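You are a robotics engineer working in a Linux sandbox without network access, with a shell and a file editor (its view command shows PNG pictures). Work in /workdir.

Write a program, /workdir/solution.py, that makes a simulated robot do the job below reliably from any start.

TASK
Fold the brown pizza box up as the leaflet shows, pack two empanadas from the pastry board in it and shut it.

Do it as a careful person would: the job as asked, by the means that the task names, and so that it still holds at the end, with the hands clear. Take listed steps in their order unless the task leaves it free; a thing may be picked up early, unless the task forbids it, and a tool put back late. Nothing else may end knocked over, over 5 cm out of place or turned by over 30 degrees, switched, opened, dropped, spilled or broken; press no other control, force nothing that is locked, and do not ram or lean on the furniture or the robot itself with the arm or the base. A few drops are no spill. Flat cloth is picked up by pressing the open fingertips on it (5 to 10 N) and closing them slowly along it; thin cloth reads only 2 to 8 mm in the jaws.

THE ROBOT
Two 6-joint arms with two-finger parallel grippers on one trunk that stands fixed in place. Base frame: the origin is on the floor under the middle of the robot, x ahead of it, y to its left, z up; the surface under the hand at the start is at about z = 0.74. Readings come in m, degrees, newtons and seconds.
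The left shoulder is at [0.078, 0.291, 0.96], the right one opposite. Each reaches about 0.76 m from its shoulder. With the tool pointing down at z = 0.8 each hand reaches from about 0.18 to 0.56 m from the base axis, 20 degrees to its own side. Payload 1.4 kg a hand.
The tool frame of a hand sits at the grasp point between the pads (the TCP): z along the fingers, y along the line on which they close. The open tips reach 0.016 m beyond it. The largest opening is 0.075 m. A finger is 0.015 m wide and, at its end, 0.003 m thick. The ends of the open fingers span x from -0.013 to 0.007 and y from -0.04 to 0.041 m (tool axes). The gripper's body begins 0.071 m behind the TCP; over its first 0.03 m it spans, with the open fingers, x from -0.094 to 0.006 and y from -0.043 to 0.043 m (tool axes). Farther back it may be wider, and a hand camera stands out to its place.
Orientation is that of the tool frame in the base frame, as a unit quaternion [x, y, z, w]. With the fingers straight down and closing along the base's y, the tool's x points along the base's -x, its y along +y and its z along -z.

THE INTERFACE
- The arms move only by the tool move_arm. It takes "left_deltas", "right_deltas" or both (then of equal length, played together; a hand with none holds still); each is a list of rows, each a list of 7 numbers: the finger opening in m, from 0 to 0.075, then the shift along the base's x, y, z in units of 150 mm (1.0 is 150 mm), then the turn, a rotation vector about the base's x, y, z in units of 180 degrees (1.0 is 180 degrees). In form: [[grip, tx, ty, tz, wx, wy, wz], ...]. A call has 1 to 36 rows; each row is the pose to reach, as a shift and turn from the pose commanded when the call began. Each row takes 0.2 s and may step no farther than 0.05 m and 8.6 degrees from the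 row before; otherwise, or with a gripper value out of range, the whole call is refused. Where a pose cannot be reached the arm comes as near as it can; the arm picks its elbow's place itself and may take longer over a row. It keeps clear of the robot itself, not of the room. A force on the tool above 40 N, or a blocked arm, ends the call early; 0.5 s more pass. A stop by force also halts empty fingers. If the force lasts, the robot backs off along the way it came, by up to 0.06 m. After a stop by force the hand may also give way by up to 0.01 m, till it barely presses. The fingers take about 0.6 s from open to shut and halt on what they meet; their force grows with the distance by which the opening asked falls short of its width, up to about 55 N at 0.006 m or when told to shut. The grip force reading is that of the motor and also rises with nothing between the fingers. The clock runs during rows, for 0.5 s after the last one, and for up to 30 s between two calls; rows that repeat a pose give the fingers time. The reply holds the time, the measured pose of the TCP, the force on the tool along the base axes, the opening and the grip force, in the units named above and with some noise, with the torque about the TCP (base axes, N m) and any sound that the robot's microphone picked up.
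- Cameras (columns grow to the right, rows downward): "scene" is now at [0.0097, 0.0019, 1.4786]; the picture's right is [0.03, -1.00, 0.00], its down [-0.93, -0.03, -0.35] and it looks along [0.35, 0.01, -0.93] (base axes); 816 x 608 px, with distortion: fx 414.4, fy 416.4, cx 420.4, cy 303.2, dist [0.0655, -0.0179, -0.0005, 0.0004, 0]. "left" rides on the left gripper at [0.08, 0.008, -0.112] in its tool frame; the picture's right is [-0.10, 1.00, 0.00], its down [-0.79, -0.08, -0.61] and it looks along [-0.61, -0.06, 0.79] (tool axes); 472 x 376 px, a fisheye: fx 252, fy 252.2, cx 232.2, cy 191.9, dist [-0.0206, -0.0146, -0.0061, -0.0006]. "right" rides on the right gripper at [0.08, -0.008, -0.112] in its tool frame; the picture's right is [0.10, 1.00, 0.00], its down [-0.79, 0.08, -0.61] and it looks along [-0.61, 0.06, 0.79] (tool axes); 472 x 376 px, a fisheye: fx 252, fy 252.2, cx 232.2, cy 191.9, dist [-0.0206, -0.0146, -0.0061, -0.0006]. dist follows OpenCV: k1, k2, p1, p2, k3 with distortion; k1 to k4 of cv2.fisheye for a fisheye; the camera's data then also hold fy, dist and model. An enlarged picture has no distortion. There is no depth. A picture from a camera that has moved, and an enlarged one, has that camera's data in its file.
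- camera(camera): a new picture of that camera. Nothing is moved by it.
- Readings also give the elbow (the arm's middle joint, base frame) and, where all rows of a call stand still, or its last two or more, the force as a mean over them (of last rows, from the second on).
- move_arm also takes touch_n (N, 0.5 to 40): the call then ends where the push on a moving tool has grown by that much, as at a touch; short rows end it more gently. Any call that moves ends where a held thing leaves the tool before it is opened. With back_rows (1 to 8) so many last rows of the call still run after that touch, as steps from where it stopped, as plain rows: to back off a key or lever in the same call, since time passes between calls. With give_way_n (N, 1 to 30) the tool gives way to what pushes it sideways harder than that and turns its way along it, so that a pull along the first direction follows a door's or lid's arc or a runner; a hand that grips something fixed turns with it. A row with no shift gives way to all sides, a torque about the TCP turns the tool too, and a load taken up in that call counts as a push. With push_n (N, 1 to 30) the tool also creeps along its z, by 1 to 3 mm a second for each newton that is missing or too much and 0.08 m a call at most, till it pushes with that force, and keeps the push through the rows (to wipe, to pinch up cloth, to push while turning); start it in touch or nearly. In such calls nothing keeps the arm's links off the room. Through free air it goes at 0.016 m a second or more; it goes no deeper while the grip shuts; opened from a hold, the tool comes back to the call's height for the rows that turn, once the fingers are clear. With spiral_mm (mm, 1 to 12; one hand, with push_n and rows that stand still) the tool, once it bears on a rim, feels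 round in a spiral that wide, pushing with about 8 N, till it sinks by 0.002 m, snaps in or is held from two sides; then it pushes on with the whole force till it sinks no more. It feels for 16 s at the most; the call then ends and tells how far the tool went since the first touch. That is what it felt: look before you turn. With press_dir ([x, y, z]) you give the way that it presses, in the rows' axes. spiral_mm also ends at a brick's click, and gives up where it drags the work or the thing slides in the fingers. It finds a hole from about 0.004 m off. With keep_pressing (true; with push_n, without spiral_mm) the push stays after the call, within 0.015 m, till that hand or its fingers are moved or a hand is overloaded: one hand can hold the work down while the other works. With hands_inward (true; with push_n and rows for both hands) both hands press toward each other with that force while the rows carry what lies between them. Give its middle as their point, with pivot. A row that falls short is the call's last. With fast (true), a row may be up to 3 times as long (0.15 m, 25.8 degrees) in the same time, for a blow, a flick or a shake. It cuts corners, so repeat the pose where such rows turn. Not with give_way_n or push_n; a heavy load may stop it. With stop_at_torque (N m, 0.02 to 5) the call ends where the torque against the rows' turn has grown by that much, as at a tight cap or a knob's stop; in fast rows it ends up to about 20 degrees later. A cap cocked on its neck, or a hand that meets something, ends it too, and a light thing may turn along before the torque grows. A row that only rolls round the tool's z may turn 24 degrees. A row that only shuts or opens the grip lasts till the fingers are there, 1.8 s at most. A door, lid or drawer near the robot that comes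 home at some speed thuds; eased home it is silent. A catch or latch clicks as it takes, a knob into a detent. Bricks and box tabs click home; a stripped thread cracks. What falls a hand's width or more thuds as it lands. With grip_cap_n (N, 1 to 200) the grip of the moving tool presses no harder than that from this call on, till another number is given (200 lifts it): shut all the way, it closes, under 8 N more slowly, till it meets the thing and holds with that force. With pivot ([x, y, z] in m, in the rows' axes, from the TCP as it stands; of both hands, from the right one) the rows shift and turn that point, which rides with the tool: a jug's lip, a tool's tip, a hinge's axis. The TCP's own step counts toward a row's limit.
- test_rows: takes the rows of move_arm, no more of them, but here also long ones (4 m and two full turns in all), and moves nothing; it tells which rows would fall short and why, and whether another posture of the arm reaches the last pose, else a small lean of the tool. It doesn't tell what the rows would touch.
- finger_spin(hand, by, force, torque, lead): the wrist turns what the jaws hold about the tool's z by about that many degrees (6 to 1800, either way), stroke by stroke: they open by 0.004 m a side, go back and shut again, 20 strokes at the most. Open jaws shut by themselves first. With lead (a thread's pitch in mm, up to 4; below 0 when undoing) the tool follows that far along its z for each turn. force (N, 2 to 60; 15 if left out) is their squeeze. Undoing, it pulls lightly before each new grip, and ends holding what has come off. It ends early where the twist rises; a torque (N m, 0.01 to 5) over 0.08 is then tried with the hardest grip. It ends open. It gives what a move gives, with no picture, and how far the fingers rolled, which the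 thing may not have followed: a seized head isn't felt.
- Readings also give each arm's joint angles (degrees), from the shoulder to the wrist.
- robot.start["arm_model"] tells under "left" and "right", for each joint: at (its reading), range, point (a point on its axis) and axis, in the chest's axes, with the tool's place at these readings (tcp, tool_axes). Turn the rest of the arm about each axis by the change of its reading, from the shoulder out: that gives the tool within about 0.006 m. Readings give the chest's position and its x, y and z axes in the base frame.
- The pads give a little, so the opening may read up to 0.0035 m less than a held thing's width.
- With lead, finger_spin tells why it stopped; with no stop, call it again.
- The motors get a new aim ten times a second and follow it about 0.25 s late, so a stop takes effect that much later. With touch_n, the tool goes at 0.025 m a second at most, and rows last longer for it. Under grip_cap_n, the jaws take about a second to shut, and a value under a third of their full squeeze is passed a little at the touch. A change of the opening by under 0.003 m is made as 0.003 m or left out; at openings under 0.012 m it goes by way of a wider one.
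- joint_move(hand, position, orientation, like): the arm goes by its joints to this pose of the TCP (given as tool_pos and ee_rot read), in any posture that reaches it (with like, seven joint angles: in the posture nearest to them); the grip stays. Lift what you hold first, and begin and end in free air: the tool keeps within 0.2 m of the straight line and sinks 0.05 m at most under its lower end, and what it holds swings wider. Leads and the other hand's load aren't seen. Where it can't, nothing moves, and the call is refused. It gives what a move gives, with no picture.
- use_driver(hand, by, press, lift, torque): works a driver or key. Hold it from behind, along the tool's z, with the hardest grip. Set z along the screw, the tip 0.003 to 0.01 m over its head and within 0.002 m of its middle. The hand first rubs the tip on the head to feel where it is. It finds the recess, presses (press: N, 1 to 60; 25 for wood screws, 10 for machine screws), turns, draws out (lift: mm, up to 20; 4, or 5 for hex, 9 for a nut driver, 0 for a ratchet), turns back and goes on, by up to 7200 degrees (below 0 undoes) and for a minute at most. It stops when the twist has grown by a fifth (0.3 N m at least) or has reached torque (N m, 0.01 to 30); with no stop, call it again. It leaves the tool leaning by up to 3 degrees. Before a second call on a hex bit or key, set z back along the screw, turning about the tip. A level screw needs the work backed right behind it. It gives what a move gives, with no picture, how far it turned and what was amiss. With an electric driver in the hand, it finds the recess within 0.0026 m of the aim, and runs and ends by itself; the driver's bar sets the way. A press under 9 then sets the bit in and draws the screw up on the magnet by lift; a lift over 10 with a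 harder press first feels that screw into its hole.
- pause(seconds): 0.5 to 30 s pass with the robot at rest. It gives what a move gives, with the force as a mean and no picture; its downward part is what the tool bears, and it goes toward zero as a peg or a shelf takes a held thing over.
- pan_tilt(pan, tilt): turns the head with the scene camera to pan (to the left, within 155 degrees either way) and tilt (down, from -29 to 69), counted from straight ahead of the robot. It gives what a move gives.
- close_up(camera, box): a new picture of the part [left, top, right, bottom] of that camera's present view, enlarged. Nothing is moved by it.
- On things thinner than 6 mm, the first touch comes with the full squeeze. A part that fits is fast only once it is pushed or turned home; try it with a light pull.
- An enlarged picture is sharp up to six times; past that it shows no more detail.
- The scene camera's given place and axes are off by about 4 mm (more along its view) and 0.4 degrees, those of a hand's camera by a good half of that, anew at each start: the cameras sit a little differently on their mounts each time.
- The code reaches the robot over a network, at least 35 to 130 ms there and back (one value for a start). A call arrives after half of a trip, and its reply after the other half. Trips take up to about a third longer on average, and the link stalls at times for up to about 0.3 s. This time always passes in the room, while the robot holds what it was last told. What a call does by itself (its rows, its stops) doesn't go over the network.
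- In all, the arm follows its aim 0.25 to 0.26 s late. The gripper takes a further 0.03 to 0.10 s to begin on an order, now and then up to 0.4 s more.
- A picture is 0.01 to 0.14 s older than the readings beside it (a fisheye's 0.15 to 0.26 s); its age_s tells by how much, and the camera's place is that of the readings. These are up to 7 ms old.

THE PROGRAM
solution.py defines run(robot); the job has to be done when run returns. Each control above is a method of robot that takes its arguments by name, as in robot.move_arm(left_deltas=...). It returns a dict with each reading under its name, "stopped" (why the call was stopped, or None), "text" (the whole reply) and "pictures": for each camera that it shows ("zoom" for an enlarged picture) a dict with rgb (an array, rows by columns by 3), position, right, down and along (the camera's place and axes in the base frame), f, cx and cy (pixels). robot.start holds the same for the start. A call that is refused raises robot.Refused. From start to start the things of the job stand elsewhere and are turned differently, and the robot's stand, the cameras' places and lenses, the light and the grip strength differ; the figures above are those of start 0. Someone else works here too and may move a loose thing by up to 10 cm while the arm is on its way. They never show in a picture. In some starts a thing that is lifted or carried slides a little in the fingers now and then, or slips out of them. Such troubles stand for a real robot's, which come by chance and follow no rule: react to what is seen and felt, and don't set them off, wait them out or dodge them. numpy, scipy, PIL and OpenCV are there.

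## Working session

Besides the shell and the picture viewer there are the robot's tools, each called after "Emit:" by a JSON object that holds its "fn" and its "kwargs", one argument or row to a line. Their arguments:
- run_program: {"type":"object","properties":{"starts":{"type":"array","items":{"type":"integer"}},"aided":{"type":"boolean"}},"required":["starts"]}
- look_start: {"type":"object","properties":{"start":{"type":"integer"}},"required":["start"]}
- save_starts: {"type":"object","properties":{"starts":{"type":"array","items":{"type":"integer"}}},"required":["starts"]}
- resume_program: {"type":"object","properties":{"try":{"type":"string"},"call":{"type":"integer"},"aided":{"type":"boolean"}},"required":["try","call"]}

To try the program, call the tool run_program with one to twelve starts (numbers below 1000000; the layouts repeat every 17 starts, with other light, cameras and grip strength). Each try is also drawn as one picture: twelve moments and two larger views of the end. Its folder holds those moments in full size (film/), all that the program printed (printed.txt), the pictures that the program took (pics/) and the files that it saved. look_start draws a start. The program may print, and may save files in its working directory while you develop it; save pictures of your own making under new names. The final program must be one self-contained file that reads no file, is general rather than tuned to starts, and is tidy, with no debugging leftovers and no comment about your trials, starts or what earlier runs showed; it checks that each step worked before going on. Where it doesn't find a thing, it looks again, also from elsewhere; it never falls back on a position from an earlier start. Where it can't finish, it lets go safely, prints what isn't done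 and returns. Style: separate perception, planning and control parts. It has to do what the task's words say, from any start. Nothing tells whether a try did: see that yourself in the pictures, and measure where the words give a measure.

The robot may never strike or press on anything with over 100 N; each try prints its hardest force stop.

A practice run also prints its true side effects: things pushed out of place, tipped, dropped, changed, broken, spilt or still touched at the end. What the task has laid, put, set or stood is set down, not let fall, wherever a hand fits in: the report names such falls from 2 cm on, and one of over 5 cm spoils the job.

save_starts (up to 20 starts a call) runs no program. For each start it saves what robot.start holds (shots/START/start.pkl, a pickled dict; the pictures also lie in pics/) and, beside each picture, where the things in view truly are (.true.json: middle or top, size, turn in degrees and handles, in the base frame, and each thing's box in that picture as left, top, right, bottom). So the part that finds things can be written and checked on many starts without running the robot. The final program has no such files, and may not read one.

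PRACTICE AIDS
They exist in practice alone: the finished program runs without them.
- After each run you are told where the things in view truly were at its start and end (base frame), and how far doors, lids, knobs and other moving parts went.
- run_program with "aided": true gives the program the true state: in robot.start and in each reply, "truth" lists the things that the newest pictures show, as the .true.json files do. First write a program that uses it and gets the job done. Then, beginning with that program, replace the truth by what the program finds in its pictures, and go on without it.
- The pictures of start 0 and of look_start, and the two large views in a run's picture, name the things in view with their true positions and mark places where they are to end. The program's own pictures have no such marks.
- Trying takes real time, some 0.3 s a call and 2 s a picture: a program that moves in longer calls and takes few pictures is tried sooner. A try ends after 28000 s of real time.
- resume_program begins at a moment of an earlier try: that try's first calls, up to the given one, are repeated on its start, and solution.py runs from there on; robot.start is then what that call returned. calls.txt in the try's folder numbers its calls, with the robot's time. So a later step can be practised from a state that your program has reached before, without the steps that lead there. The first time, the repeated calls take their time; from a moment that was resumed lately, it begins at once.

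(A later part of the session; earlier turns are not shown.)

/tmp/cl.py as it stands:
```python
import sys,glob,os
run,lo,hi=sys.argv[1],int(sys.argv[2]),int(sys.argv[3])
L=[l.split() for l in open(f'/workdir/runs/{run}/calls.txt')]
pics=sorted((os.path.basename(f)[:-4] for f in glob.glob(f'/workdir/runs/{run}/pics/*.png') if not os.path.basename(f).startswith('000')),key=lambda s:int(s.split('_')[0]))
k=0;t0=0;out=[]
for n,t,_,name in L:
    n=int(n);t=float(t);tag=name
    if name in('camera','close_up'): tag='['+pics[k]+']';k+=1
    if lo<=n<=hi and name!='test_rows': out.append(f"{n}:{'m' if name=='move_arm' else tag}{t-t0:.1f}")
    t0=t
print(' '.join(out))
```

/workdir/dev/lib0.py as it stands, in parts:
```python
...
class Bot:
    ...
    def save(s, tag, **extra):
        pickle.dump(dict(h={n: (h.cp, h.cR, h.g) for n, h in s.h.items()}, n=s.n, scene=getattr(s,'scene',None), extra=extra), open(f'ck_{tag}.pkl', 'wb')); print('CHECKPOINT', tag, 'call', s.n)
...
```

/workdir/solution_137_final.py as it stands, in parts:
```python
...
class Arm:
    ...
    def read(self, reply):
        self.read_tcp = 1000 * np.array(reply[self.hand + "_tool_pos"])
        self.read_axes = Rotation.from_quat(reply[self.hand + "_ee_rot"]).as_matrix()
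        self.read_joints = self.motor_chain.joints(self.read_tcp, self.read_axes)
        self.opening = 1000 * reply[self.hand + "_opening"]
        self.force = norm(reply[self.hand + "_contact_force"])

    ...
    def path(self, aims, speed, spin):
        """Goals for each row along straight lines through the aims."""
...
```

View /workdir/pics/s.png

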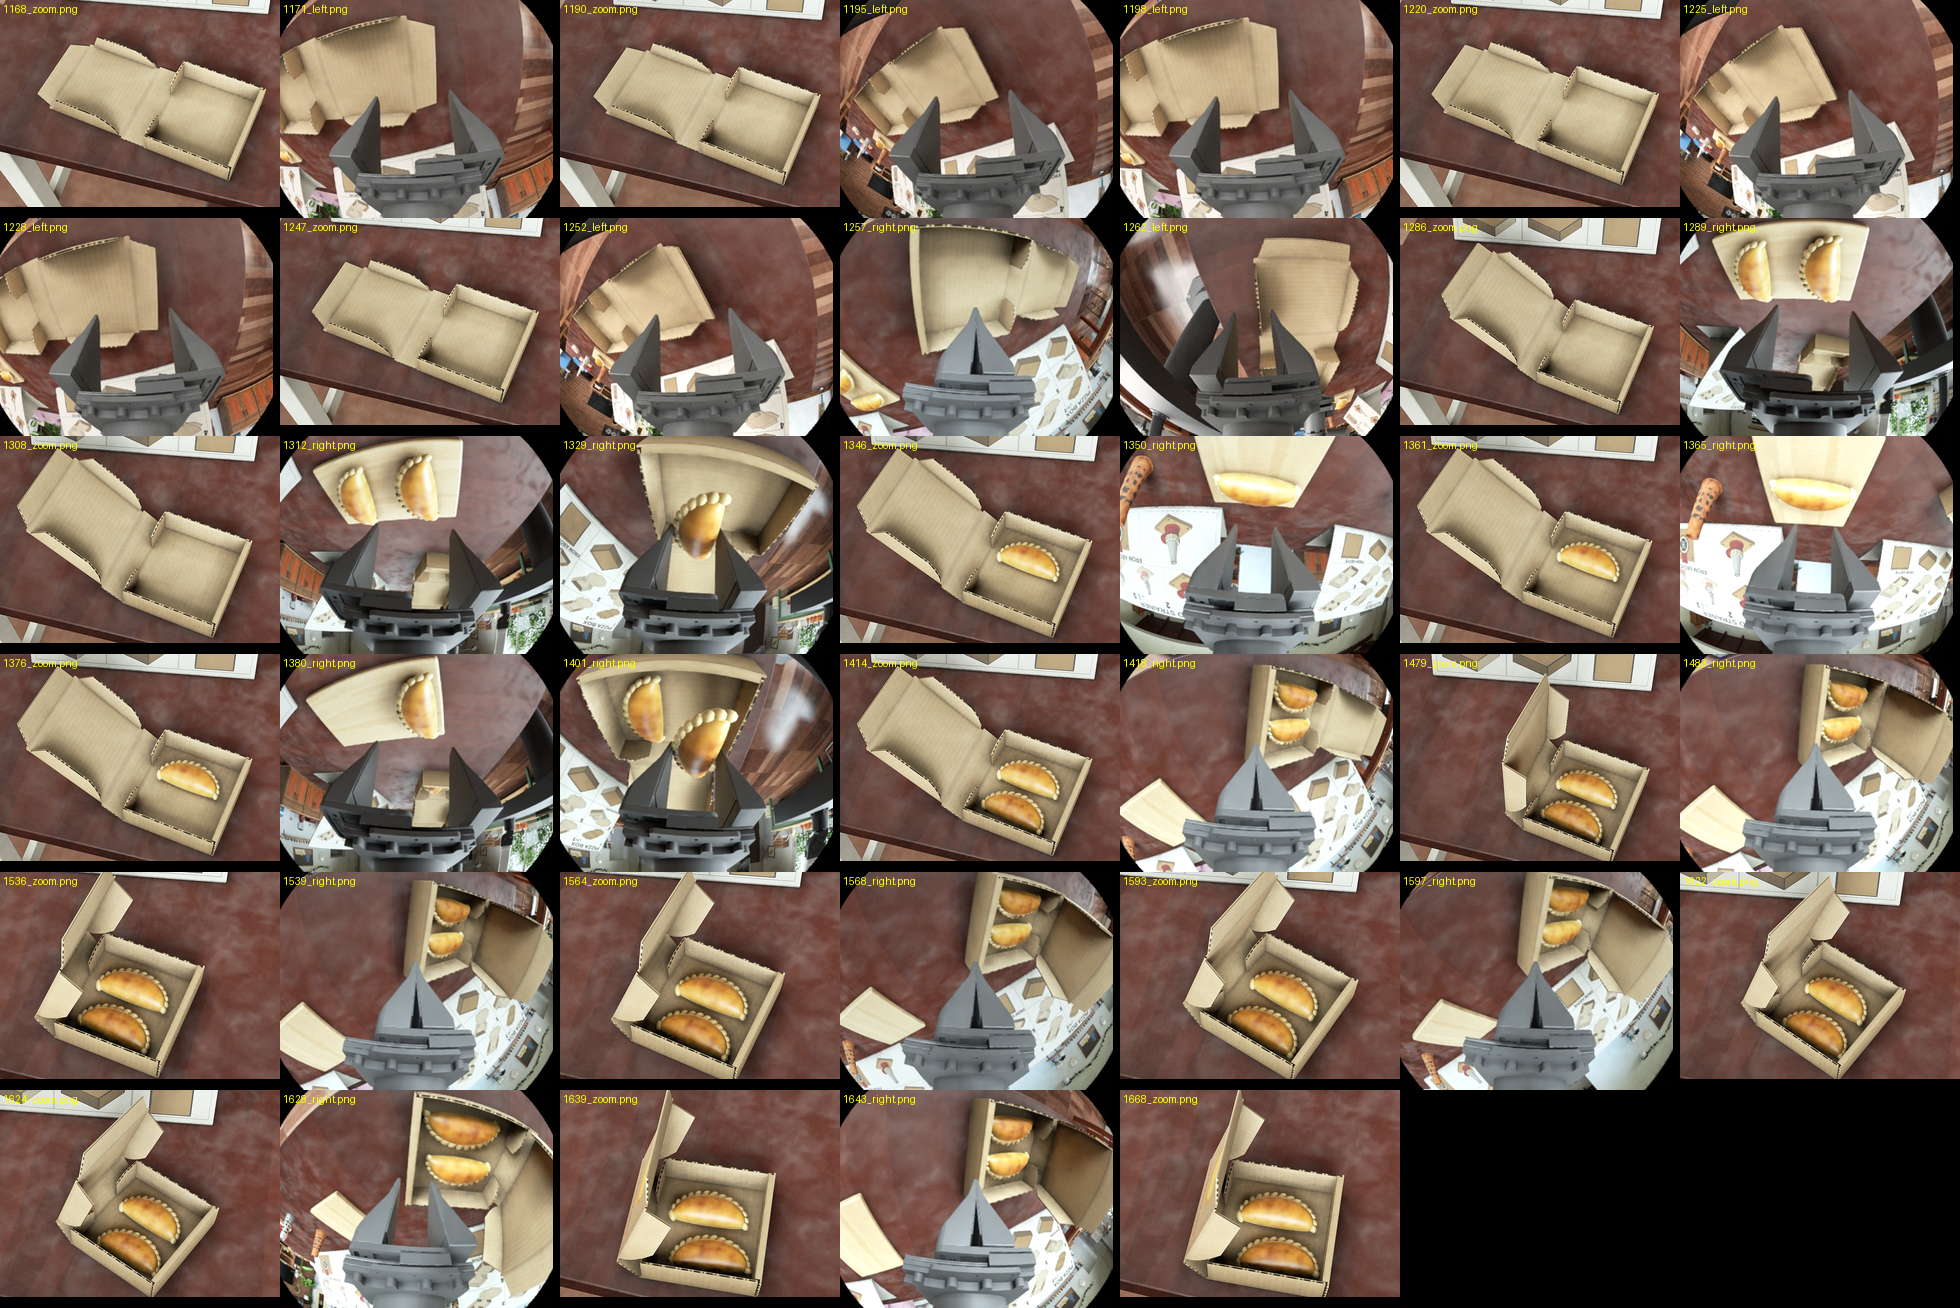

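```bash
cd /workdir && cat dev/build.py && ls dev && sed -n 1,57p src/g_job.py && sed -n 384,640p src/g_job.py
```

```text
import sys,re,ast
parts='a_base b_perception d_eyes c_kinematics f_planning d_control e_strokes g_job'.split()
src=''.join(open(f'/workdir/src/{p}.py').read() for p in parts)
def dev(options):
    return src+f'\nDEV_OPTIONS = {options!r}\n'+open('/workdir/dev/hooks.py').read()
def final():
    lines=[l for l in src.split('\n') if not re.search(r'\bnote(_\w+)?\(',l)]
    out='\n'.join(lines)
    out=re.sub(r'except Setback as setback:(?!\n.*setback)','except Setback:',out)
    ast.parse(out); assert 'dev_' not in out
    return out
if __name__=='__main__':
    if sys.argv[1:2]==['final']: text=final()
    else:
        o={}
        for a in sys.argv[1:]:
            k,v=a.split('=',1); o[k]={'1':True,'0':False}.get(v,v)
        text=dev(o)
    ast.parse(text); open('/workdir/solution.py','w').write(text); print('built',text.count('\n'),'lines')
an1.py
an2.py
an3.py
an4.py
an5.py
an6.py
an7.py
bounds.pkl
build.py
cal1.py
calib.pkl
clear.py
crop.py
do1.py
dry.py
dry2.py
e1.py
e10.py
e11.py
e12.py
e13.py
e14.py
e15.py
e16.py
e17.py
e18.py
e19.py
e2.py
e20.py
e21.py
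e22.py
e23.py
e24.py
e25.py
e26.py
e27.py
e28.py
e29.py
e3.py
e30.py
e31.py
e32.py
e33.py
e34.py
e35.py
e36.py
e37.py
e38.py
e39.py
e4.py
e40.py
e41.py
e42.py
e43.py
e44.py
e45.py
e46.py
e47.py
e48.py
e49.py
e5.py
e50.py
e51.py
e52.py
e6.py
e7.py
e8.py
e9.py
ears.py
ears2.py
env.py
fe.py
fit1.py
fit10.py
fit11.py
fit12.py
fit13.py
fit14.py
fit2.py
fit3.py
fit4.py
fit5.py
fit6.py
fit7.py
fit8.py
fit9.py
fl.py
fl2.py
fl3.py
flap4.py
flap5.py
flat.py
fw.py
geom.py
hooks.py
kin.py
lg.py
lib0.py
lib1.py
lint.py
lt.py
map.py
mk.sh
newfood.py
newvis.py
p2.py
p3.py
p4.py
p5.py
plan.py
prim.py
prim_pinch.py
prim_two.py
probe1.py
probe2.py
probe3.py
probe4.py
reach1.py
rect.py
sb.py
seq.py
sheet.py
st.py
sub.py
sw.py
t1.py
t10.py
t11.py
t2.py
t3.py
t4.py
t5.py
t6.py
t7.py
t8.py
t9.py
tk.py
top.py
trunk2.pkl
v1.py
v2.py
v3.py
v4.py
vcache.py
vindex.pkl
w1.py
w2.py
w3.py
w4.py
w5.py
w6.py
w7.py
w8.py
w9.py
x1.py
x2.py


# ---------------------------------------------------------------------------------------
# The job
# ---------------------------------------------------------------------------------------

class Step:
    """A part of the job: when it is done, which strokes may do it, and what they should leave.

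    `teams` gives alternatives; each is a list of strokes for the working hand, and maybe one for the other.
    """

    tries, needed = 6, True
    result = {}         # the creases as the step should leave them
    watch = {}          # the creases to measure after each attempt, with their least and most angle
    stages = ({},)      # the states in which it calls for different strokes
    headroom = 80       # how high a hand has to rise to be clear of the box

    def __init__(self):
        self.upset = None       # what broke the last attempt off
        self.chosen = ()        # its strokes
        self.carried = []       # the kinds of stroke that were carried through since the last setback
        self.failed = []        # the stances of attempts that came to nothing
        self.cramped = 0        # how many attempts in a row have lacked room where the box now lies

    def outcomes(self, box):
        return [Outcome({}, self.watch), Outcome(self.result, self.watch)]

    def weigh(self, strokes):
        for stroke in strokes:
            stroke.cost += self.failed.count(stroke.stance)
        return strokes

    def choose(self, job):
        return job.planner.choose([list(map(self.weigh, team)) for team in self.teams(job.box)])

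    def perform(self, job, stroke, holder=None):
        if holder:
            job.bring(holder)
            holder.run(job.bot)
        job.bring(stroke)
        stroke.run(job.bot)
        self.review(job, stroke)

    def review(self, job, stroke):
        job.park(stroke.hand, box=job.box.folded(self.result))
        job.look(self.outcomes(job.box))

    def progress(self, box):
        return sum(box.angles[name] for name in self.watch)

    def lies_too_flat(self, angle, least, ample):
        """Whether an edge needs a first lift before fingers can get under it; after a miss it is lifted amply."""
        missed = self.upset or self.carried[-1:] not in ([], [FirstLift])
        return angle < (ample if missed else least) and self.carried[-2:] != [FirstLift] * 2


class Job:
    TABLE = 740.0
    BLANK = Box((*np.mean(WORKSPACE, 0), TABLE), 0)         # the shape to search for
    GAZES = ((15, 62), (40, 55), (-20, 55), (10, 45))       # pan and tilt
    VIEWS = ((90, (-60, 90, 72), (0, 0)), (90, (110, 40, 72), (0, 10)), (130, (20, -60, 72), (0, 25)),
             (180, (-30, -90, 72), (-10, 0)), (170, (0, 20, 90), (-25, 0)), (180, (-20, 150, 120), (5, 20)),
             (245, (60, 110, 72), (0, 0)))                  # the left hand's bearing, place and lean

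    def __init__(self, robot):
        self.bot = Bot(robot)
        self.eyes, self.planner = Eyes(self.bot), Planner(self.bot.arms)
        self.box, self.empanadas = self.BLANK, []
        self.sightings = {hand: ([], []) for hand in HANDS}
        self.steps = make_steps()

    def prepare(self):
        self.persist("find the box", self.survey)
        for _ in range(4):
            if self.persist("move the box within reach", self.relocate):
                break
        for hand in HANDS:
            self.persist("calibrate an arm", lambda: self.calibrate(hand))

    def work(self):
        while self.steps:
            self.achieve(self.steps[0])
            self.steps.pop(0)

    def persist(self, what, action, tries=4):
        for _ in range(tries):
            try:
                return action()
            except Setback as setback:
                note("SETBACK", what, setback)
                self.recover(Step(), setback)
        raise GiveUp(f"could not {what}")

    def achieve(self, step):
        for _ in range(step.tries):
            if step.done(self):
                break
            note_step(self, step)
            before = step.progress(self.box)
            try:
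                step.perform(self, *self.strokes_for(step))
                step.upset, step.carried = None, [*step.carried, type(step.chosen[0])]
                self.planner.wary = False
            except Setback as setback:
                note("SETBACK", step.what, setback)
                step.upset, step.carried = setback, []
                self.recover(step, setback)
            step.cramped = step.cramped + 1 if isinstance(step.upset, NoWay) else 0
            if step.upset or (step.watch and step.progress(self.box) < before + 3):
                step.failed += [stroke.stance for stroke in step.chosen]
        if step.needed and not step.done(self):
            raise GiveUp(f"could not {step.what}")
        self.box = self.box.folded({name: angle for name, angle in step.result.items() if name not in step.watch})

    def strokes_for(self, step):
        for _ in range(3):
            step.chosen = (step.cramped < 3 and step.choose(self)) or ()
            if step.chosen:
                note("strokes", step.chosen)
                self.park(other(step.chosen[-1].hand), only=True)
                return step.chosen
            step.cramped = 0
            self.park()
            self.look(whole=True)
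            self.relocate()
        raise Setback("the hands cannot reach")

    # Seeing

    def survey(self):
        self.park()
        for pan, tilt in self.GAZES:
            self.bot.call("pan_tilt", pan=pan, tilt=tilt)
            box = self.eyes.find_blank(self.BLANK)
            if box:
                self.box = box
                return self.look(whole=True)
        raise Setback("the blank is not seen")

    def look(self, outcomes=UNCHANGED, whole=False):
        self.box = self.eyes.box_from_above(self.box, outcomes)
        note_look(self, "look", self.box, outcomes[0].ranges)
        if whole:
            self.empanadas, self.planner.surroundings = self.eyes.table(self.box)

    def glance(self, hand, outcomes=UNCHANGED, loaded=False):
        box = self.eyes.box_from_hand(hand, self.box, outcomes, loaded)
        note_look(self, "glance " + hand, box, outcomes[0].ranges)
        return box

    def peer(self, hand, bearing, place, lean):
        """Holds the hand's camera about so over the box, if it can; for the right hand all is mirrored."""
        way, (u, v, z), swings = 1 if hand == "left" else -1, place, np.array([0, -15, 15])
        cameras = [180 + way * (bearing + more - 180) for more in (0, 20, -20)]
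        views = [Peer(hand, self.box, camera, leans, cost + i / 2, place=(u + more, way * v, z))
                 for i, more in enumerate((0, -50, 50))
                 for camera, leans, cost in stances(cameras, lean[0] + swings, way * (lean[1] - swings))]
        chosen = self.planner.choose([(views,)], spare=1)
        with suppress(NoWay):
            if chosen:
                self.travel(hand, chosen[0].hover())
                self.bot.settle(hand, 1)
                return True
        return False

    def search_empanadas(self):
        """Looks over the table with each hand's camera for what the head's camera does not show."""
        for hand, y in (("right", -200), ("right", -20), ("left", 150)):
            if len(self.empanadas) < 2:
                self.park(other(hand), only=True)
                self.travel(hand, Aim(np.array([400, y, 1010.0]), DOWN))
                seen = self.eyes.empanadas(self.eyes.hand(hand), self.box, self.planner.surroundings)
                self.empanadas += [e for e in seen
                                   if all(norm(e.middle - known.middle) > 40 for known in self.empanadas)]

    def calibrate(self, hand):
        """Finds where the hand really is from its camera's views of the flat blank, and from a touch."""
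        arm, (sightings, touches) = self.bot.arms[hand], self.sightings[hand]
        way = 1 if hand == "left" else -1
        fresh = [sighting for view in self.VIEWS if self.peer(hand, *view)
                 for sighting in self.eyes.sight_hand(hand, self.box)]
        self.park(hand)
        before = self.box
        self.look()
        if norm(self.box.place - before.place) > 3:
            raise Setback("the blank has moved")
        sightings += fresh
        if len(sightings) < 4 or not arm.calibrate(sightings, touches):
            raise Setback("too few views of the blank agree")
        for spots in ([(-60, 60 * way), (0, 60 * way)], [(90, 0), (50, 20 * way)]):
            chosen = self.planner.choose([(holders(hand, self.box, spots, 6),)])
            if chosen:
                self.bring(chosen[0])
                chosen[0].run(self.bot)
                touches.append((arm.joints - arm.offsets, self.TABLE + CARD - 0.3))
                arm.calibrate(sightings, touches)
                self.lift(hand, Step.headroom)
        self.park(hand)

    # Moving

    def travel(self, hand, aim, box=None):
        """Takes the first route that the robot, too, finds free."""
        arm = self.bot.arms[hand]
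        start = arm.goal
        for path in self.planner.routes(hand, aim, box or self.box):
            with suppress(NoWay):
                self.bot.play({hand: path}, NO_CAP)
                return
            if arm.goal is not start:
                break
        raise NoWay(f"no free way for the {hand} hand")

    def bring(self, stroke, box=None):
        """Takes the hand to the stroke's start, and sets the stroke by that box or by what the hand's camera sees."""
        self.travel(stroke.hand, stroke.hover())
        self.bot.pin_down(stroke.hand)
        stroke.box = box or self.glance(stroke.hand)

    def lift(self, hand, height):
        """Lets go, takes the load off the hand and raises it straight up, as far as it can go of that way."""
        arm = self.bot.arms[hand]
        aim, up = arm.aim, arm.headroom(self.TABLE + height - arm.shape.hand[:, 2].min())
        opening = np.clip(arm.opening + 10, 36, WIDEST) if aim.opening == SHUT else aim.opening
        if up > 12 or aim.wrench.any() or aim.opening == SHUT:
            outward = Y if hand == "left" else -Y
            for aside in (0 * Y, 30 * outward, 30 * X, 70 * outward, 50 * (outward - X)):
                with suppress(NoWay):
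                    self.bot.move({hand: [Aim(aim.tcp + aside / 5, aim.axes, opening, rows=3),
                                          Aim(aim.tcp + aside + up * Z, aim.axes, opening)]}, speed=120)
                    return
            raise NoWay(f"the {hand} hand cannot rise")

    def park(self, first="left", only=False, height=Step.headroom, box=None):
        hands = (first,) if only else (first, other(first))
        for hand in hands:
            arm, place = self.bot.arms[hand], np.array(self.planner.PARK[hand], float)
            if norm(arm.aim.tcp - place) > 40:
                self.lift(hand, height)
                self.bot.pin_down(hand)
                self.travel(hand, Aim(place, DOWN), box)
        for hand in hands:
            self.bot.pin_down(hand)

    def relocate(self):
        """Moves the box to where the coming steps can be done; False if it ends well off that place."""
        needs, angles = [], {}
        for step in self.steps:
            needs += [(step.teams, {**angles, **stage}) for stage in (step.stages if needs else ({}, *step.stages[1:]))]
            angles = {**angles, **step.result}
        strokes = self.planner.relocation(self.box, needs)
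        if not strokes:
            raise Setback("no place for the box")
        start, goal = self.box, strokes[0].way[-1]
        if len(strokes) == 1:
            self.bring(strokes[0])
        else:
            for drag in strokes:
                self.travel(drag.hand, drag.hover())
            self.look()
            if start.way_to(self.box) > 20:
                raise Setback("the box has moved")
        strokes[0].run(self.bot, *strokes[1:])
        self.box, self.planner.wary = goal, False
        self.park()
        self.look(whole=True)
        return self.box.way_to(goal) < 20

    def recover(self, step, setback):
        """Gets the hands clear, and looks what has become of things."""
        self.planner.wary = isinstance(setback, NoWay)
        working = step.chosen[0].hand if step.chosen else "left"
        for height, first in itertools.product((step.headroom, Step.headroom), (working, other(working))):
            with suppress(Setback):
                self.park(first, height=height)
                return self.look(step.outcomes(self.box), whole=True) if self.eyes.table_edges else None
            note("SETBACK in recovery", _S.get("last"))
        raise GiveUp("could not get the hands clear and see the box again")

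    def let_go(self):
        for hand in HANDS:
            with suppress(Setback):
                self.lift(hand, Step.headroom)


def run(robot):
    job = Job(robot)
    try:
        job.prepare()
        job.work()
    except Exception as reason:     # whatever has stopped the job, the hands must not be left pressing or gripping
        job.let_go()
        print(f"Gave up: {reason}. Not done: {'; '.join(step.what for step in job.steps)}.")
```

```bash
cd /workdir && sed -n 1,92p src/e_strokes.py && sed -n 169,315p src/e_strokes.py && sed -n 584,632p src/e_strokes.py; python3 /tmp/cl.py 137_start243 1355 1430
```

```text
# ---------------------------------------------------------------------------------------
# Control: the strokes of one hand
# ---------------------------------------------------------------------------------------

def leaning(lean):
    """The rotation that leans an upright thing's top toward (u, v) by so many degrees."""
    return from_rotvec(np.radians([-lean[1], lean[0], 0]))


class Stroke:
    """What one hand does, held with its camera at a bearing from u and its top leaning toward (u, v).

    `keys` are the poses by which the planner judges it; the hand is brought to `hover` before `run`.
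    """

    touches = ()        # the panels that the fingers may meet above their tips
    at_food = False
    clearance = 0.8     # from the other panels

    def __init__(self, hand, box, camera, lean, cost, **details):
        self.hand, self.box, self.camera, self.lean, self.cost = hand, box, camera, np.array(lean, float), cost
        self.__dict__.update(details)

    @property
    def stance(self):
        return type(self), self.hand, round(self.camera / 20), *np.round(self.lean / 8)

    def hover(self):
        return self.keys()[0]

    def axes(self, tilt=(0, 0)):
        return self.box.axes @ leaning(tilt) @ leaning(self.lean) @ turn(Z, self.camera - 180) @ DOWN

    def tip(self, axes, opening, finger):
        """From the TCP to the end of the finger that lies toward `finger` (u, v), or to between the two."""
        side = 0 if finger is None else np.sign(self.box.axes[:, :2] @ finger @ axes[:, 1])
        return axes @ (TIP + side * opening / 2 * Y)

    def at(self, place, opening=0.0, finger=None, force=(0, 0, 0), rows=0, tilt=(0, 0), grip=None, folds=None,
           torque=(0, 0, 0)):
        """The aim that has that fingertip at a place on the box and pushing with `force`."""
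        axes = self.axes(tilt)
        tip, force = self.tip(axes, opening, finger), self.box.axes @ force
        return Aim(self.box.point(place) - tip, axes, opening if grip is None else grip,
                   np.r_[force, cross(tip, force) + self.box.axes @ torque], rows, folds and self.box.folded(folds))

    def bearable(self, bot, wanted, extra=0):
        """As much of that downward press, and of the extra, as the hand can keep up; it already presses."""
        arm = bot.arms[self.hand]
        return np.clip(LASTING_FORCE - arm.force - arm.aim.wrench[2], wanted - 6, wanted + extra)

    def where(self, bot, finger=None):
        arm = bot.arms[self.hand]
        pose = arm.pose
        return self.box.local(pose.tcp + self.tip(pose.axes, arm.opening, finger))

    def go(self, bot, *aims, **options):
        kept = bot.move({self.hand: aims}, **options)
        note_move(bot, self)
        return kept

    def rise(self, bot, by, **options):
        arm = bot.arms[self.hand]
        self.go(bot, Aim(arm.aim.tcp + arm.headroom(by) * Z, arm.aim.axes, arm.aim.opening), **options)


class Peer(Stroke):
    """Holds the hand's camera over a place."""

    def keys(self):
        return [self.at(self.place, WIDEST)]


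class Hold(Stroke):
    """Presses the box down at a spot with the shut fingers."""

    clearance = 4

    def hover(self):
        return self.at((*self.spot, 80))

    def keys(self):
        return [self.at((*self.spot, CARD), force=(0, 0, -share * self.force), rows=rows)
                for share, rows in ((2 / 3, 2), (1, 1))]

    def run(self, bot):
        self.go(bot, self.at((*self.spot, 11)), self.at((*self.spot, CARD), rows=2), *self.keys())


class Drag(Stroke):
class FlapStroke(Stroke):
    """A stroke across the crease of `panel`, `aside` from its middle; x counts outward from the crease."""

    def __init__(self, *stance, panel, aside):
        super().__init__(*stance)
        self.panel, self.touches = panel, (panel, "wall top") if panel == "inner wall" else (panel,)
        self.outward, self.length = PANELS[panel].outward[:2], PANELS[panel].length
        self.crease = PANELS[panel].hinge[:2] + aside * np.abs(self.outward[::-1])
        self.slid = 0.0     # how much farther out the crease is felt than it was seen

    @property
    def angle(self):
        return max(self.box.angles[self.panel], 0)

    def across(self, x, z, force=(0, 0), **details):
        return self.at((*self.crease + self.outward * (x + self.slid), z),
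                       force=(*self.outward * force[0], force[1]), **details)

    def felt(self, bot, finger=None):
        place = self.where(bot, finger)
        return (place[:2] - self.crease) @ self.outward - self.slid, place[2]


class Pinch(FlapStroke):
    """One finger presses the card `inset` behind the crease; the other one closes on the flap's edge."""

    def pressing(self, inset, z, roll, opening, rows=0, force=0, grip=None, share=0, pull=0):
        """`share` is the part of the force that the outer finger bears; `pull` draws that finger against the edge."""
        return self.across(-inset, z, (-pull, -force), opening=opening, finger=-self.outward, rows=rows, grip=grip,
                           tilt=-roll * self.outward, torque=share * opening * cross(Z, (*self.outward, 0)))

    def underside(self, inset, angle, radius):
        """A point of the flap as seen from the pressing fingertip."""
        c, s = cos_sin(angle)
        return np.array([inset + radius * c + CARD / 2 * s, radius * s - CARD / 2 * (c + 1)])

    def roll_for(self, inset, angle, overlap=0):
        """The roll at which the closing finger reaches `overlap` past the flap's edge."""
        x, z = self.underside(inset, angle, self.length)
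        return np.degrees(atan2(z, x) - asin(min(1, overlap / np.hypot(x, z))))

    def opening_for(self, inset, angle, roll):
        c, s = cos_sin(roll)
        x, z = self.underside(inset, angle, np.linspace(0, self.length, 90))
        return max((x * c + z * s)[np.r_[(z * c > x * s)[:-1], True]])

    def take_bearings(self, bot, angle):
        """With the edge between the fingers: the true inset."""
        inset = bot.arms[self.hand].opening + 0.7 - self.underside(0, angle, self.length)[0]
        self.slid += inset + self.felt(bot, -self.outward)[0]
        return inset


class FirstLift(Pinch):
    """Takes a flat flap by its edge and rolls the hand, so that the flap stays a little off the table."""

    PRESS, PULL, SPAN = 27, 4, 64

    def keys(self):
        inset = 69 - self.length
        return [self.pressing(inset, 70, 0, WIDEST), self.pressing(inset - 11, CARD, -3, WIDEST, force=self.PRESS),
                self.pressing(inset - 11, CARD, 26, WIDEST, force=self.PRESS)]

    def run(self, bot):
        inset, span = 69 - self.length, self.SPAN
        self.go(bot, self.pressing(inset, 10 + self.length * cos_sin(self.angle)[1], -2.5, WIDEST))
        bot.settle(self.hand, 2)
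        # Pressing lightly, the inner finger draws the card up to the outer one, which stands on the table.
        self.go(bot, self.pressing(inset, CARD, -2.5, WIDEST, 2),
                self.pressing(inset, CARD, -2.5, WIDEST, 3, 12, share=5),
                self.pressing(inset - WIDEST + span, CARD, -2.7, span, 3, 12, share=5))
        inset, press = self.take_bearings(bot, self.angle), self.bearable(bot, self.PRESS)
        self.go(bot, self.pressing(inset, CARD, -2.7, span, 4, press, share=5))
        press = self.bearable(bot, press, extra=6)
        self.go(bot, self.pressing(inset, CARD, -2.7, span, 2, press, share=5),
                self.pressing(inset, CARD, -2.7, span, 5, press, SHUT, 5), cap=8)
        if bot.arms[self.hand].opening < self.length + 5:
            raise Setback("the fingers missed the edge")
        inset, aims = self.take_bearings(bot, self.angle), []
        top = max(angle for angle in range(20, 51) if self.roll_for(inset, angle) <= 26)
        for angle, force in zip(np.linspace(3, top, 6), np.linspace(press, min(press, self.PRESS) - 5, 6)):
            roll = self.roll_for(inset, angle)
            aims.append(self.pressing(inset, CARD, roll, self.opening_for(inset, angle, roll), 1, force, SHUT,
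                                      pull=self.PULL))
        self.go(bot, *aims, cap=23)
        self.go(bot, self.pressing(inset, CARD, roll, WIDEST, 3, 16),
                self.pressing(inset, CARD, 0.6 * roll, WIDEST, 2, 10), self.pressing(inset, 9, 0.3 * roll, WIDEST, 2),
                self.pressing(inset, 70, 0, WIDEST), cap=NO_CAP)


class Curl(Pinch):
    """Bends a lifted flap further; a wing is then laid right over, so that it stays square."""

    PRESS = 26

    @property
    def inset(self):
        return min(42, 68 - self.underside(0, self.angle, self.length)[0])

    def keys(self):
        return [self.pressing(self.inset, 70, 0, WIDEST),
                *(self.pressing(self.inset, CARD, roll, WIDEST, force=self.PRESS) for roll in (-2, 25))]

    def run(self, bot):
        inset, edge = self.inset, self.underside(0, self.angle, self.length)[1]
        self.go(bot, self.pressing(inset, edge + 14, -2, WIDEST))
        bot.settle(self.hand)
        self.go(bot, *(self.pressing(inset, z, -2, WIDEST, rows, force)
                       for z, rows, force in ((8, 4, 0), (1, 2, 0), (1, 2, 2), (CARD, 2, 12))))
        press = self.bearable(bot, self.PRESS)
        self.go(bot, self.pressing(inset, CARD, -2, WIDEST, 2, press))
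        if self.angle < 60:
            self.go(bot, self.pressing(inset, CARD, -2, WIDEST, 1, press, 50),
                    self.pressing(inset, CARD, 0, 69, 7, press, 50), cap=5)
            inset = self.take_bearings(bot, self.angle + 6)
            top, aims = max(angle for angle in range(10, 97) if self.roll_for(inset, angle, edge + 1) < 25), []
            for angle in np.linspace(self.angle + 6, top, 7)[1:]:
                roll = self.roll_for(inset, angle, edge + 1)
                opening = self.opening_for(inset, angle, roll)
                aims.append(self.pressing(inset, CARD, roll, opening, 2, press, opening - 4))
            self.go(bot, *aims, cap=7)
            if top < 82 or self.panel == "flap":
                self.go(bot, self.pressing(inset, CARD, roll, 72, 3, press),
                        self.pressing(inset, CARD, 10, WIDEST, 2, press / 2), self.pressing(inset, 12, 0, WIDEST, 2),
                        self.pressing(inset, 75, 0, WIDEST), cap=NO_CAP)
                return
        else:
            self.go(bot, self.pressing(inset, CARD, 22, 62, 5, press))
        self.lay_over(bot, inset, press)

    def lay_over(self, bot, inset, press):
        aims = []
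        for angle in (110, 125, 140, 155, 176):
            x, z = self.underside(inset, angle, 21)
            roll = min(22, np.degrees(atan2(z, x)))
            opening = self.opening_for(inset, angle, roll)
            aims.append(self.pressing(inset, CARD, roll, opening, 3, press))
        self.go(bot, *aims, cap=10)
        aims = []
        for angle in (160, 135, 120, 105, 90, 72):      # let back gently, or it springs too far
            x, z = self.underside(0, angle, 25 if aims else 21)
            aims.append(self.across(x, z + CARD, opening=34 if aims else opening, finger=self.outward, rows=3,
                                    tilt=-5 * self.outward))
        self.go(bot, *aims)
        self.rise(bot, 55, cap=NO_CAP)


class RaiseLid(Stroke):
    """Takes the lid by a wing and swings it up and back again, which creases the back wall."""

    def __init__(self, *stance, side):
        super().__init__(*stance)
        self.sign, self.touches = SIDES[side], (side + " wing",)

    @property
    def slope(self):
        """Of the line from the back wall's crease to where the wing is taken."""
        return self.box.angles["back wall"] + 0.7 * self.box.angles["lid"]

    def on_wing(self, angle, opening, rows=0, pull=0, up=22):
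        c, s = cos_sin(angle)
        force = np.array([0, pull * c - 0.7 * s, pull * s + 0.7 * c]) * (pull > 0)
        return self.at((self.sign * LID_U, HALF_V + 146 * c - up * s, 146 * s + up * c - 6.5), opening,
                       force=force, rows=rows, folds={"back wall": min(angle, 90), "lid": 0, "flap": 45})

    def keys(self):
        return [self.on_wing(self.slope, 36, up=88), self.on_wing(self.slope, 36, up=20),
                *(self.on_wing(angle, 10) for angle in (30, 54, 75, 96)), self.on_wing(54, 36, up=70)]

    def run(self, bot):
        self.go(bot, self.on_wing(self.slope, 36, up=20))
        held = self.go(bot, self.on_wing(self.slope, SHUT, 8), cap=7)
        for angles in ((6, 14, 24, 34), (46, 58, 70), (80, 90, 96)):
            held = held and self.go(bot, *(self.on_wing(max(angle, self.slope), SHUT, 2, 1) for angle in angles))
        if held:
            self.go(bot, *(self.on_wing(angle, SHUT, 2, pull)
                           for angle, pull in ((88, 1), (76, 0.5), (64, 0), (54, 0))))
        aim = bot.arms[self.hand].aim
        self.go(bot, Aim(aim.tcp, aim.axes, 36, rows=6), cap=NO_CAP)
        self.rise(bot, 80)


class SetWing(RaiseLid):
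    """Pinches a wing of the raised lid with leaning fingers, which leaves it bent that way."""

    def keys(self):
        aim = replace(self.on_wing(self.slope, 40), box=None)
        return [replace(aim, tcp=aim.tcp + 70 * Z), aim]

    def run(self, bot):
        above, aim = self.keys()
        self.go(bot, aim, speed=80)
        self.go(bot, replace(aim, opening=SHUT, rows=10), cap=7)
        self.go(bot, replace(aim, rows=6), above, cap=NO_CAP)


1355:[1414_zoom]0.2 1356:[1415_scene]0.3 1358:m3.8 1359:[1418_right]0.2 1361:m1.7 1363:m1.1 1365:m2.8 1367:m1.5 1369:m4.9 1371:m2.0 1373:m2.8 1375:m1.2 1377:m1.2 1379:m1.8 1381:m1.0 1383:m1.4 1385:m1.4 1387:m1.4 1389:m1.5 1391:m1.4 1393:m1.5 1395:m1.5 1397:m1.4 1399:m1.5 1401:m1.5 1403:m1.5 1405:m1.5 1407:m1.4 1409:m1.8 1411:m3.2 1412:joint_move0.9 1414:m3.6 1416:m3.0 1417:joint_move0.9 1419:m4.0 1420:[1479_zoom]0.2 1421:[1480_scene]1.0 1423:m4.1 1424:[1483_right]0.1 1426:m1.6 1428:m1.0 1430:m2.9
```

```bash
cd /workdir && cat dev/hooks.py | head -150; cat > /tmp/pre.py <<'EOF'
import glob,os
from PIL import Image, ImageDraw
ims=[]
for s in range(234,246):
    fs=sorted(glob.glob(f'runs/137_start{s}/pics/*.png'),key=lambda f:int(os.path.basename(f).split('_')[0]))
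    names=[os.path.basename(f) for f in fs]
    print(s,len(names),names[-8:], open(f'runs/137_start{s}/calls.txt').read().split('\n')[-2])
EOF
python3 /tmp/pre.py
```

```text
# ================================ DEV HOOKS ================================
import pickle as _pickle, time as _time, os as _os, traceback as _tb
np.set_printoptions(precision=1, suppress=True, linewidth=200)
DEV = dict(truth=False, stop=None, resume=None, views=True)
DEV.update(DEV_OPTIONS)
_S = dict(n=0, clock=0.0, truth={}, tbox=None, cpu=_time.process_time(), things=[], offset=None)
_NAMES = {"left side": "near side", "right side": "far side", "left front ear": "near front ear", "right front ear": "far front ear",
          "left back ear": "near back ear", "right back ear": "far back ear", "left lid wing": "near wing", "right lid wing": "far wing",
          "lid flap": "flap"}
_SHORT = {"near side": "NS", "far side": "FS", "near front ear": "NFE", "far front ear": "FFE", "near back ear": "NBE", "far back ear": "FBE",
          "near wing": "NW", "far wing": "FW", "flap": "FL", "front wall": "W", "wall top": "WT", "inner wall": "IW", "back wall": "BW", "lid": "L"}


def note(*a):
    with open("log.txt", "a") as f:
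        print(_S["n"], f"{_S['clock']:.0f}s", " ".join(map(str, a)).replace("array", "").replace("np.float64", ""), file=f)


def _take_truth(reply):
    _S["clock"] = reply.get("clock", _S["clock"])
    fresh = {}
    for t in reply.get("truth", []) or []:
        name = t["name"].replace("brown pizza box", "").strip()
        if t["name"] == "brown pizza box":
            _S["tbox"] = np.array([1000 * t["centre"][0], 1000 * t["centre"][1], t["yaw"], t.get("tilt", 0)])
        elif "now" in t and t["name"].startswith("brown pizza box"):
            fresh[_NAMES.get(name, name)] = t["now"]
    if reply.get("truth"):
        _S["truth"].update(fresh)
        _S["fresh"] = fresh
        _S["things"] = [t for t in reply["truth"] if not t["name"].startswith("brown pizza box")]


_call = Bot.call


def _dev_call(self, name, **arguments):
    cpu = _time.process_time() - _S["cpu"]
    if cpu > 4:
        note(f"cpu {cpu:.1f}")
    reply = _call(self, name, **arguments)
    _S["n"] += 1
    _S["grip"] = reply.get("right_grip_force", _S.get("grip"))
    _take_truth(reply)
    for line in reply["text"].splitlines():
        if line.startswith("heard") or "short" in line or "leant" in line or ("hardest press" in line and _S.get("hp") != line and not _S.update(hp=line)):
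            note("TEXT", line[:200])
    if DEV.get("verbose") and name in ("move_arm", "joint_move", "test_rows"):
        for hand in HANDS:
            if hand + "_deltas" in arguments or arguments.get("hand") == hand:
                rows, arm = arguments.get(hand + "_deltas", [[0] * 7]), self.arms[hand]
                note("V", name, hand, len(rows), "from", arm.commanded[0], "to", arm.commanded[0] + 150 * np.array(rows[-1][1:4]), "read", arm.read_tcp,
                     reply.get(hand + "_joint angles"), np.degrees(arm.read_joints), "F", arm.force)
        if DEV["verbose"] == "2":
            note(reply["text"][:900])
    _S["cpu"] = _time.process_time()
    return reply


Bot.call = _dev_call


def _angles(angles):
    return " ".join(f"{_SHORT[k]}={v:.0f}" for k, v in sorted(angles.items()) if k in _SHORT and abs(v) > 0.45)


def _place():
    return "" if _S["tbox"] is None else f"|{_S['tbox'][0]:.0f},{_S['tbox'][1]:.0f},{_S['tbox'][2]:.0f}" + (f" tilt{_S['tbox'][3]}" if _S["tbox"][3] else "")


def note_move(bot, stroke):
    arm = bot.arms[stroke.hand]
    aim, pose = arm.aim, arm.pose
    note("  ", type(stroke).__name__, stroke.hand[0], "tip", stroke.box.local(pose.tcp + pose.axes @ TIP), "goal",
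         np.round(stroke.box.local(aim.tcp + aim.axes @ TIP)).astype(int), "F", np.round(aim.wrench[:3] @ stroke.box.axes).astype(int),
         f"R{arm.force:.0f} o{arm.opening:.0f}" + (f" g{_S['grip']}" if isinstance(stroke, Carrying) else "") + (f" roll{np.degrees(np.arcsin(-pose.axes[:, 2] @ stroke.box.axes[:, 1])):.0f}" if isinstance(stroke, FrontWall) else ""), _angles({k: v for k, v in _S.get("fresh", {}).items() if abs(v - _S.get("shown", {}).get(k, 0)) > 0.6}), _place())
    _S["shown"] = {**_S.get("shown", {}), **{k: v for k, v in _S.get("fresh", {}).items() if abs(v - _S.get("shown", {}).get(k, 0)) > 0.6}}


class _Pickler(_pickle.Pickler):
    def persistent_id(self, obj):
        if isinstance(obj, type) and globals().get(obj.__name__) is obj:
            return obj.__name__
        if obj is not None and obj is _S.get("robot"):
            return "ROBOT"


class _Unpickler(_pickle.Unpickler):
    def persistent_load(self, name):
        return _S.get("robot") if name == "ROBOT" else globals()[name]


def _dump(obj, path):
    with open(path, "wb") as f:
        _Pickler(f, 4).dump(obj)


def _load(path):
    with open(path, "rb") as f:
        return _Unpickler(f).load()


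class _Stop(BaseException):
    pass


def note_step(job, step):
    _S["job"] = job
    note("STEP", step.what, "box", job.box.place, _angles(job.box.angles), "TRUE", _angles(_S["truth"]), _place())
    if DEV["views"]:
        _dump((job, {k: v for k, v in _S.items() if k not in ("robot", "job")}), f"ck_{_S['n']}.pkl")
    if DEV["stop"] and DEV["stop"] in step.what:
        raise _Stop()


def note_look(job, tag, box, watch):
    fresh = _S.get("fresh", {})
    errors = " ".join(f"{_SHORT[k]}:{box.angles[k]:.0f}/{fresh[k]:.0f}" + "!" * int(abs(box.angles[k] - fresh[k]) > 5) if k in fresh else f"{_SHORT[k]}:{box.angles[k]:.0f}/?"
                      for k in (watch or {}))
    note(tag.upper(), box.place, errors, "" if _S["tbox"] is None else f"err{box.place - _S['tbox'][:3]}")
    if DEV["truth"] and (tag == "look" or watch):
        box.angles.update({k: v for k, v in _S["truth"].items() if k in (watch or {})})
        box._frames = None


def note_view(eyes, tag, view, box, watch=None, guess=None):
    if DEV["views"]:
        v = copy.copy(view)
        v.rgb, v.hidden = cv2.imencode('.png', view.rgb, [cv2.IMWRITE_PNG_COMPRESSION, 1])[1], (np.packbits(view.hidden), view.hidden.shape)
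        _os.makedirs("views", exist_ok=True)
        _dump(dict(tag=tag, view=v, box=box, watch=watch, guess=guess, truth=dict(_S["truth"]), fresh=dict(_S.get("fresh", {})), tbox=_S["tbox"],
                   things=_S["things"], n=_S["n"]), f"views/{_S['n']:03d}.pkl")


def note_tuck(stroke):
    job = _S.get("job")
    if job and DEV["views"]:
        note_view(job.eyes, "tuck", job.eyes.hand("right"), stroke.box.folded({"back wall": 90, "lid": 66}), {}, {})


def note_food(found):
    true = [(np.round(1000 * np.array(t["centre"])), round(t["yaw"] % 180)) for t in _S["things"] if t["name"] == "empanada"]
    note("empanadas", [(e.middle, e.foot, round(e.yaw)) for e in found], "TRUE", true)


Setback.__init__ = lambda self, *a: _S.update(last=str(a)) or Exception.__init__(self, *a)
Stroke.__repr__ = lambda self: f"{type(self).__name__}({self.hand}, {self.camera:.0f}, {self.lean})"
_relocate = Job.relocate
234 111 ['885_zoom.png', '886_scene.png', '889_right.png', '910_right.png', '927_zoom.png', '928_scene.png', '931_right.png', '986_zoom.png'] 935 1135.0 s close_up
235 121 ['940_zoom.png', '941_scene.png', '944_right.png', '965_right.png', '980_zoom.png', '981_scene.png', '984_right.png', '1035_zoom.png'] 987 1223.2 s close_up
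236 132 ['1052_zoom.png', '1053_scene.png', '1056_left.png', '1067_zoom.png', '1070_left.png', '1079_zoom.png', '1082_right.png', '1134_zoom.png'] 1085 1369.2 s close_up
237 120 ['951_zoom.png', '952_scene.png', '955_right.png', '974_right.png', '991_zoom.png', '992_scene.png', '995_right.png', '1050_zoom.png'] 1004 1292.7 s close_up
238 127 ['1007_zoom.png', '1008_scene.png', '1011_right.png', '1032_right.png', '1047_zoom.png', '1048_scene.png', '1051_right.png', '1102_zoom.png'] 1053 1439.2 s close_up
239 121 ['946_zoom.png', '947_scene.png', '950_right.png', '969_right.png', '986_zoom.png', '987_scene.png', '990_right.png', '1041_zoom.png'] 994 1238.9 s close_up
240 122 ['1006_zoom.png', '1007_scene.png', '1010_right.png', '1031_right.png', '1048_zoom.png', '1049_scene.png', '1052_right.png', '1105_zoom.png'] 1056 1250.8 s close_up
241 114 ['901_zoom.png', '902_scene.png', '905_right.png', '922_right.png', '937_zoom.png', '938_scene.png', '941_right.png', '988_zoom.png'] 943 1248.5 s close_up
242 121 ['1010_zoom.png', '1011_scene.png', '1014_right.png', '1033_right.png', '1048_zoom.png', '1049_scene.png', '1052_right.png', '1103_zoom.png'] 1049 1265.2 s close_up
243 188 ['1624_zoom.png', '1625_scene.png', '1628_right.png', '1639_zoom.png', '1640_scene.png', '1643_right.png', '1668_zoom.png', '1669_scene.png'] 1610 2124.8 s camera
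244 119 ['967_right.png', '982_right.png', '999_zoom.png', '1000_scene.png', '1003_right.png', '1062_zoom.png', '1063_scene.png', '1064_zoom.png'] 1016 1325.0 s close_up
245 119 ['1005_zoom.png', '1006_scene.png', '1009_right.png', '1028_right.png', '1041_zoom.png', '1042_scene.png', '1045_right.png', '1096_zoom.png'] 1046 1307.1 s close_up
```

```bash
cd /workdir && cat > /tmp/pre.py <<'EOF'
import glob,os
import numpy as np
from PIL import Image, ImageDraw
sel={234:(927,931),235:(980,984),236:(1079,1082),237:(991,995),238:(1047,1051),239:(986,990),240:(1048,1052),241:(937,941),242:(1048,1052),243:(1414,1418),244:(999,1003),245:(1041,1045)}
W=Image.new('RGB',(480*4,350*3))
for i,(s,(z,r)) in enumerate(sel.items()):
    a=np.array(Image.open(f'runs/137_start{s}/pics/{z}_zoom.png').convert('RGB')).astype(float); g=min(2.5,max(1,235/np.percentile(a,99))); a=(255*np.clip(a*g/255,0,1)**0.9).astype('u1')
    im=Image.fromarray(a); k=min(480/im.width,350/im.height); im=im.resize((int(im.width*k),int(im.height*k)),Image.LANCZOS)
    ImageDraw.Draw(im).text((4,4),f'{s}',fill=(255,255,0))
    W.paste(im,((i%4)*480,(i//4)*350))
W.save('pics/s.png')
EOF
python3 /tmp/pre.py; sed -n 150,260p dev/hooks.py
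```

```text
_relocate = Job.relocate


def _dev_relocate(self):
    if DEV["stop"] == "relocate":
        _dump((self, {k: v for k, v in _S.items() if k not in ("robot", "job")}), f"ck_{_S['n']}.pkl")
        raise _Stop()
    return _relocate(self)


Job.relocate = _dev_relocate
_run = run


def run(robot):
    _S["robot"] = robot
    _take_truth(robot.start)
    try:
        if DEV["resume"]:
            job, state = _load(DEV["resume"])
            _S.update(state)
            fresh = Job.__new__(Job)
            if DEV.get("steps", True):
                names = [s.what for s in job.steps]
                job.steps = [s for s in make_steps() if s.what in names]
            for arm in job.bot.arms.values():
                arm.read(robot.start)
            exec(DEV.get("do", ""), globals(), dict(job=job))
            try:
                job.work()
            except GiveUp as reason:
                note("GAVE UP", reason)
                print("gave up", reason)
        else:
            exec(DEV.get("do", ""), globals())
            _run(robot)
        note("END", "TRUE", _angles(_S["truth"]), _place())
    except _Stop:
        note("STOPPED")
    except Exception:
        note("CRASH", _tb.format_exc())
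        print("CRASH", _tb.format_exc()[-400:])


_calibrate = Job.calibrate


def _dev_calibrate(self, hand):
    if DEV["stop"] == "calibrate":
        raise _Stop()
    return _calibrate(self, hand)


Job.calibrate = _dev_calibrate
```

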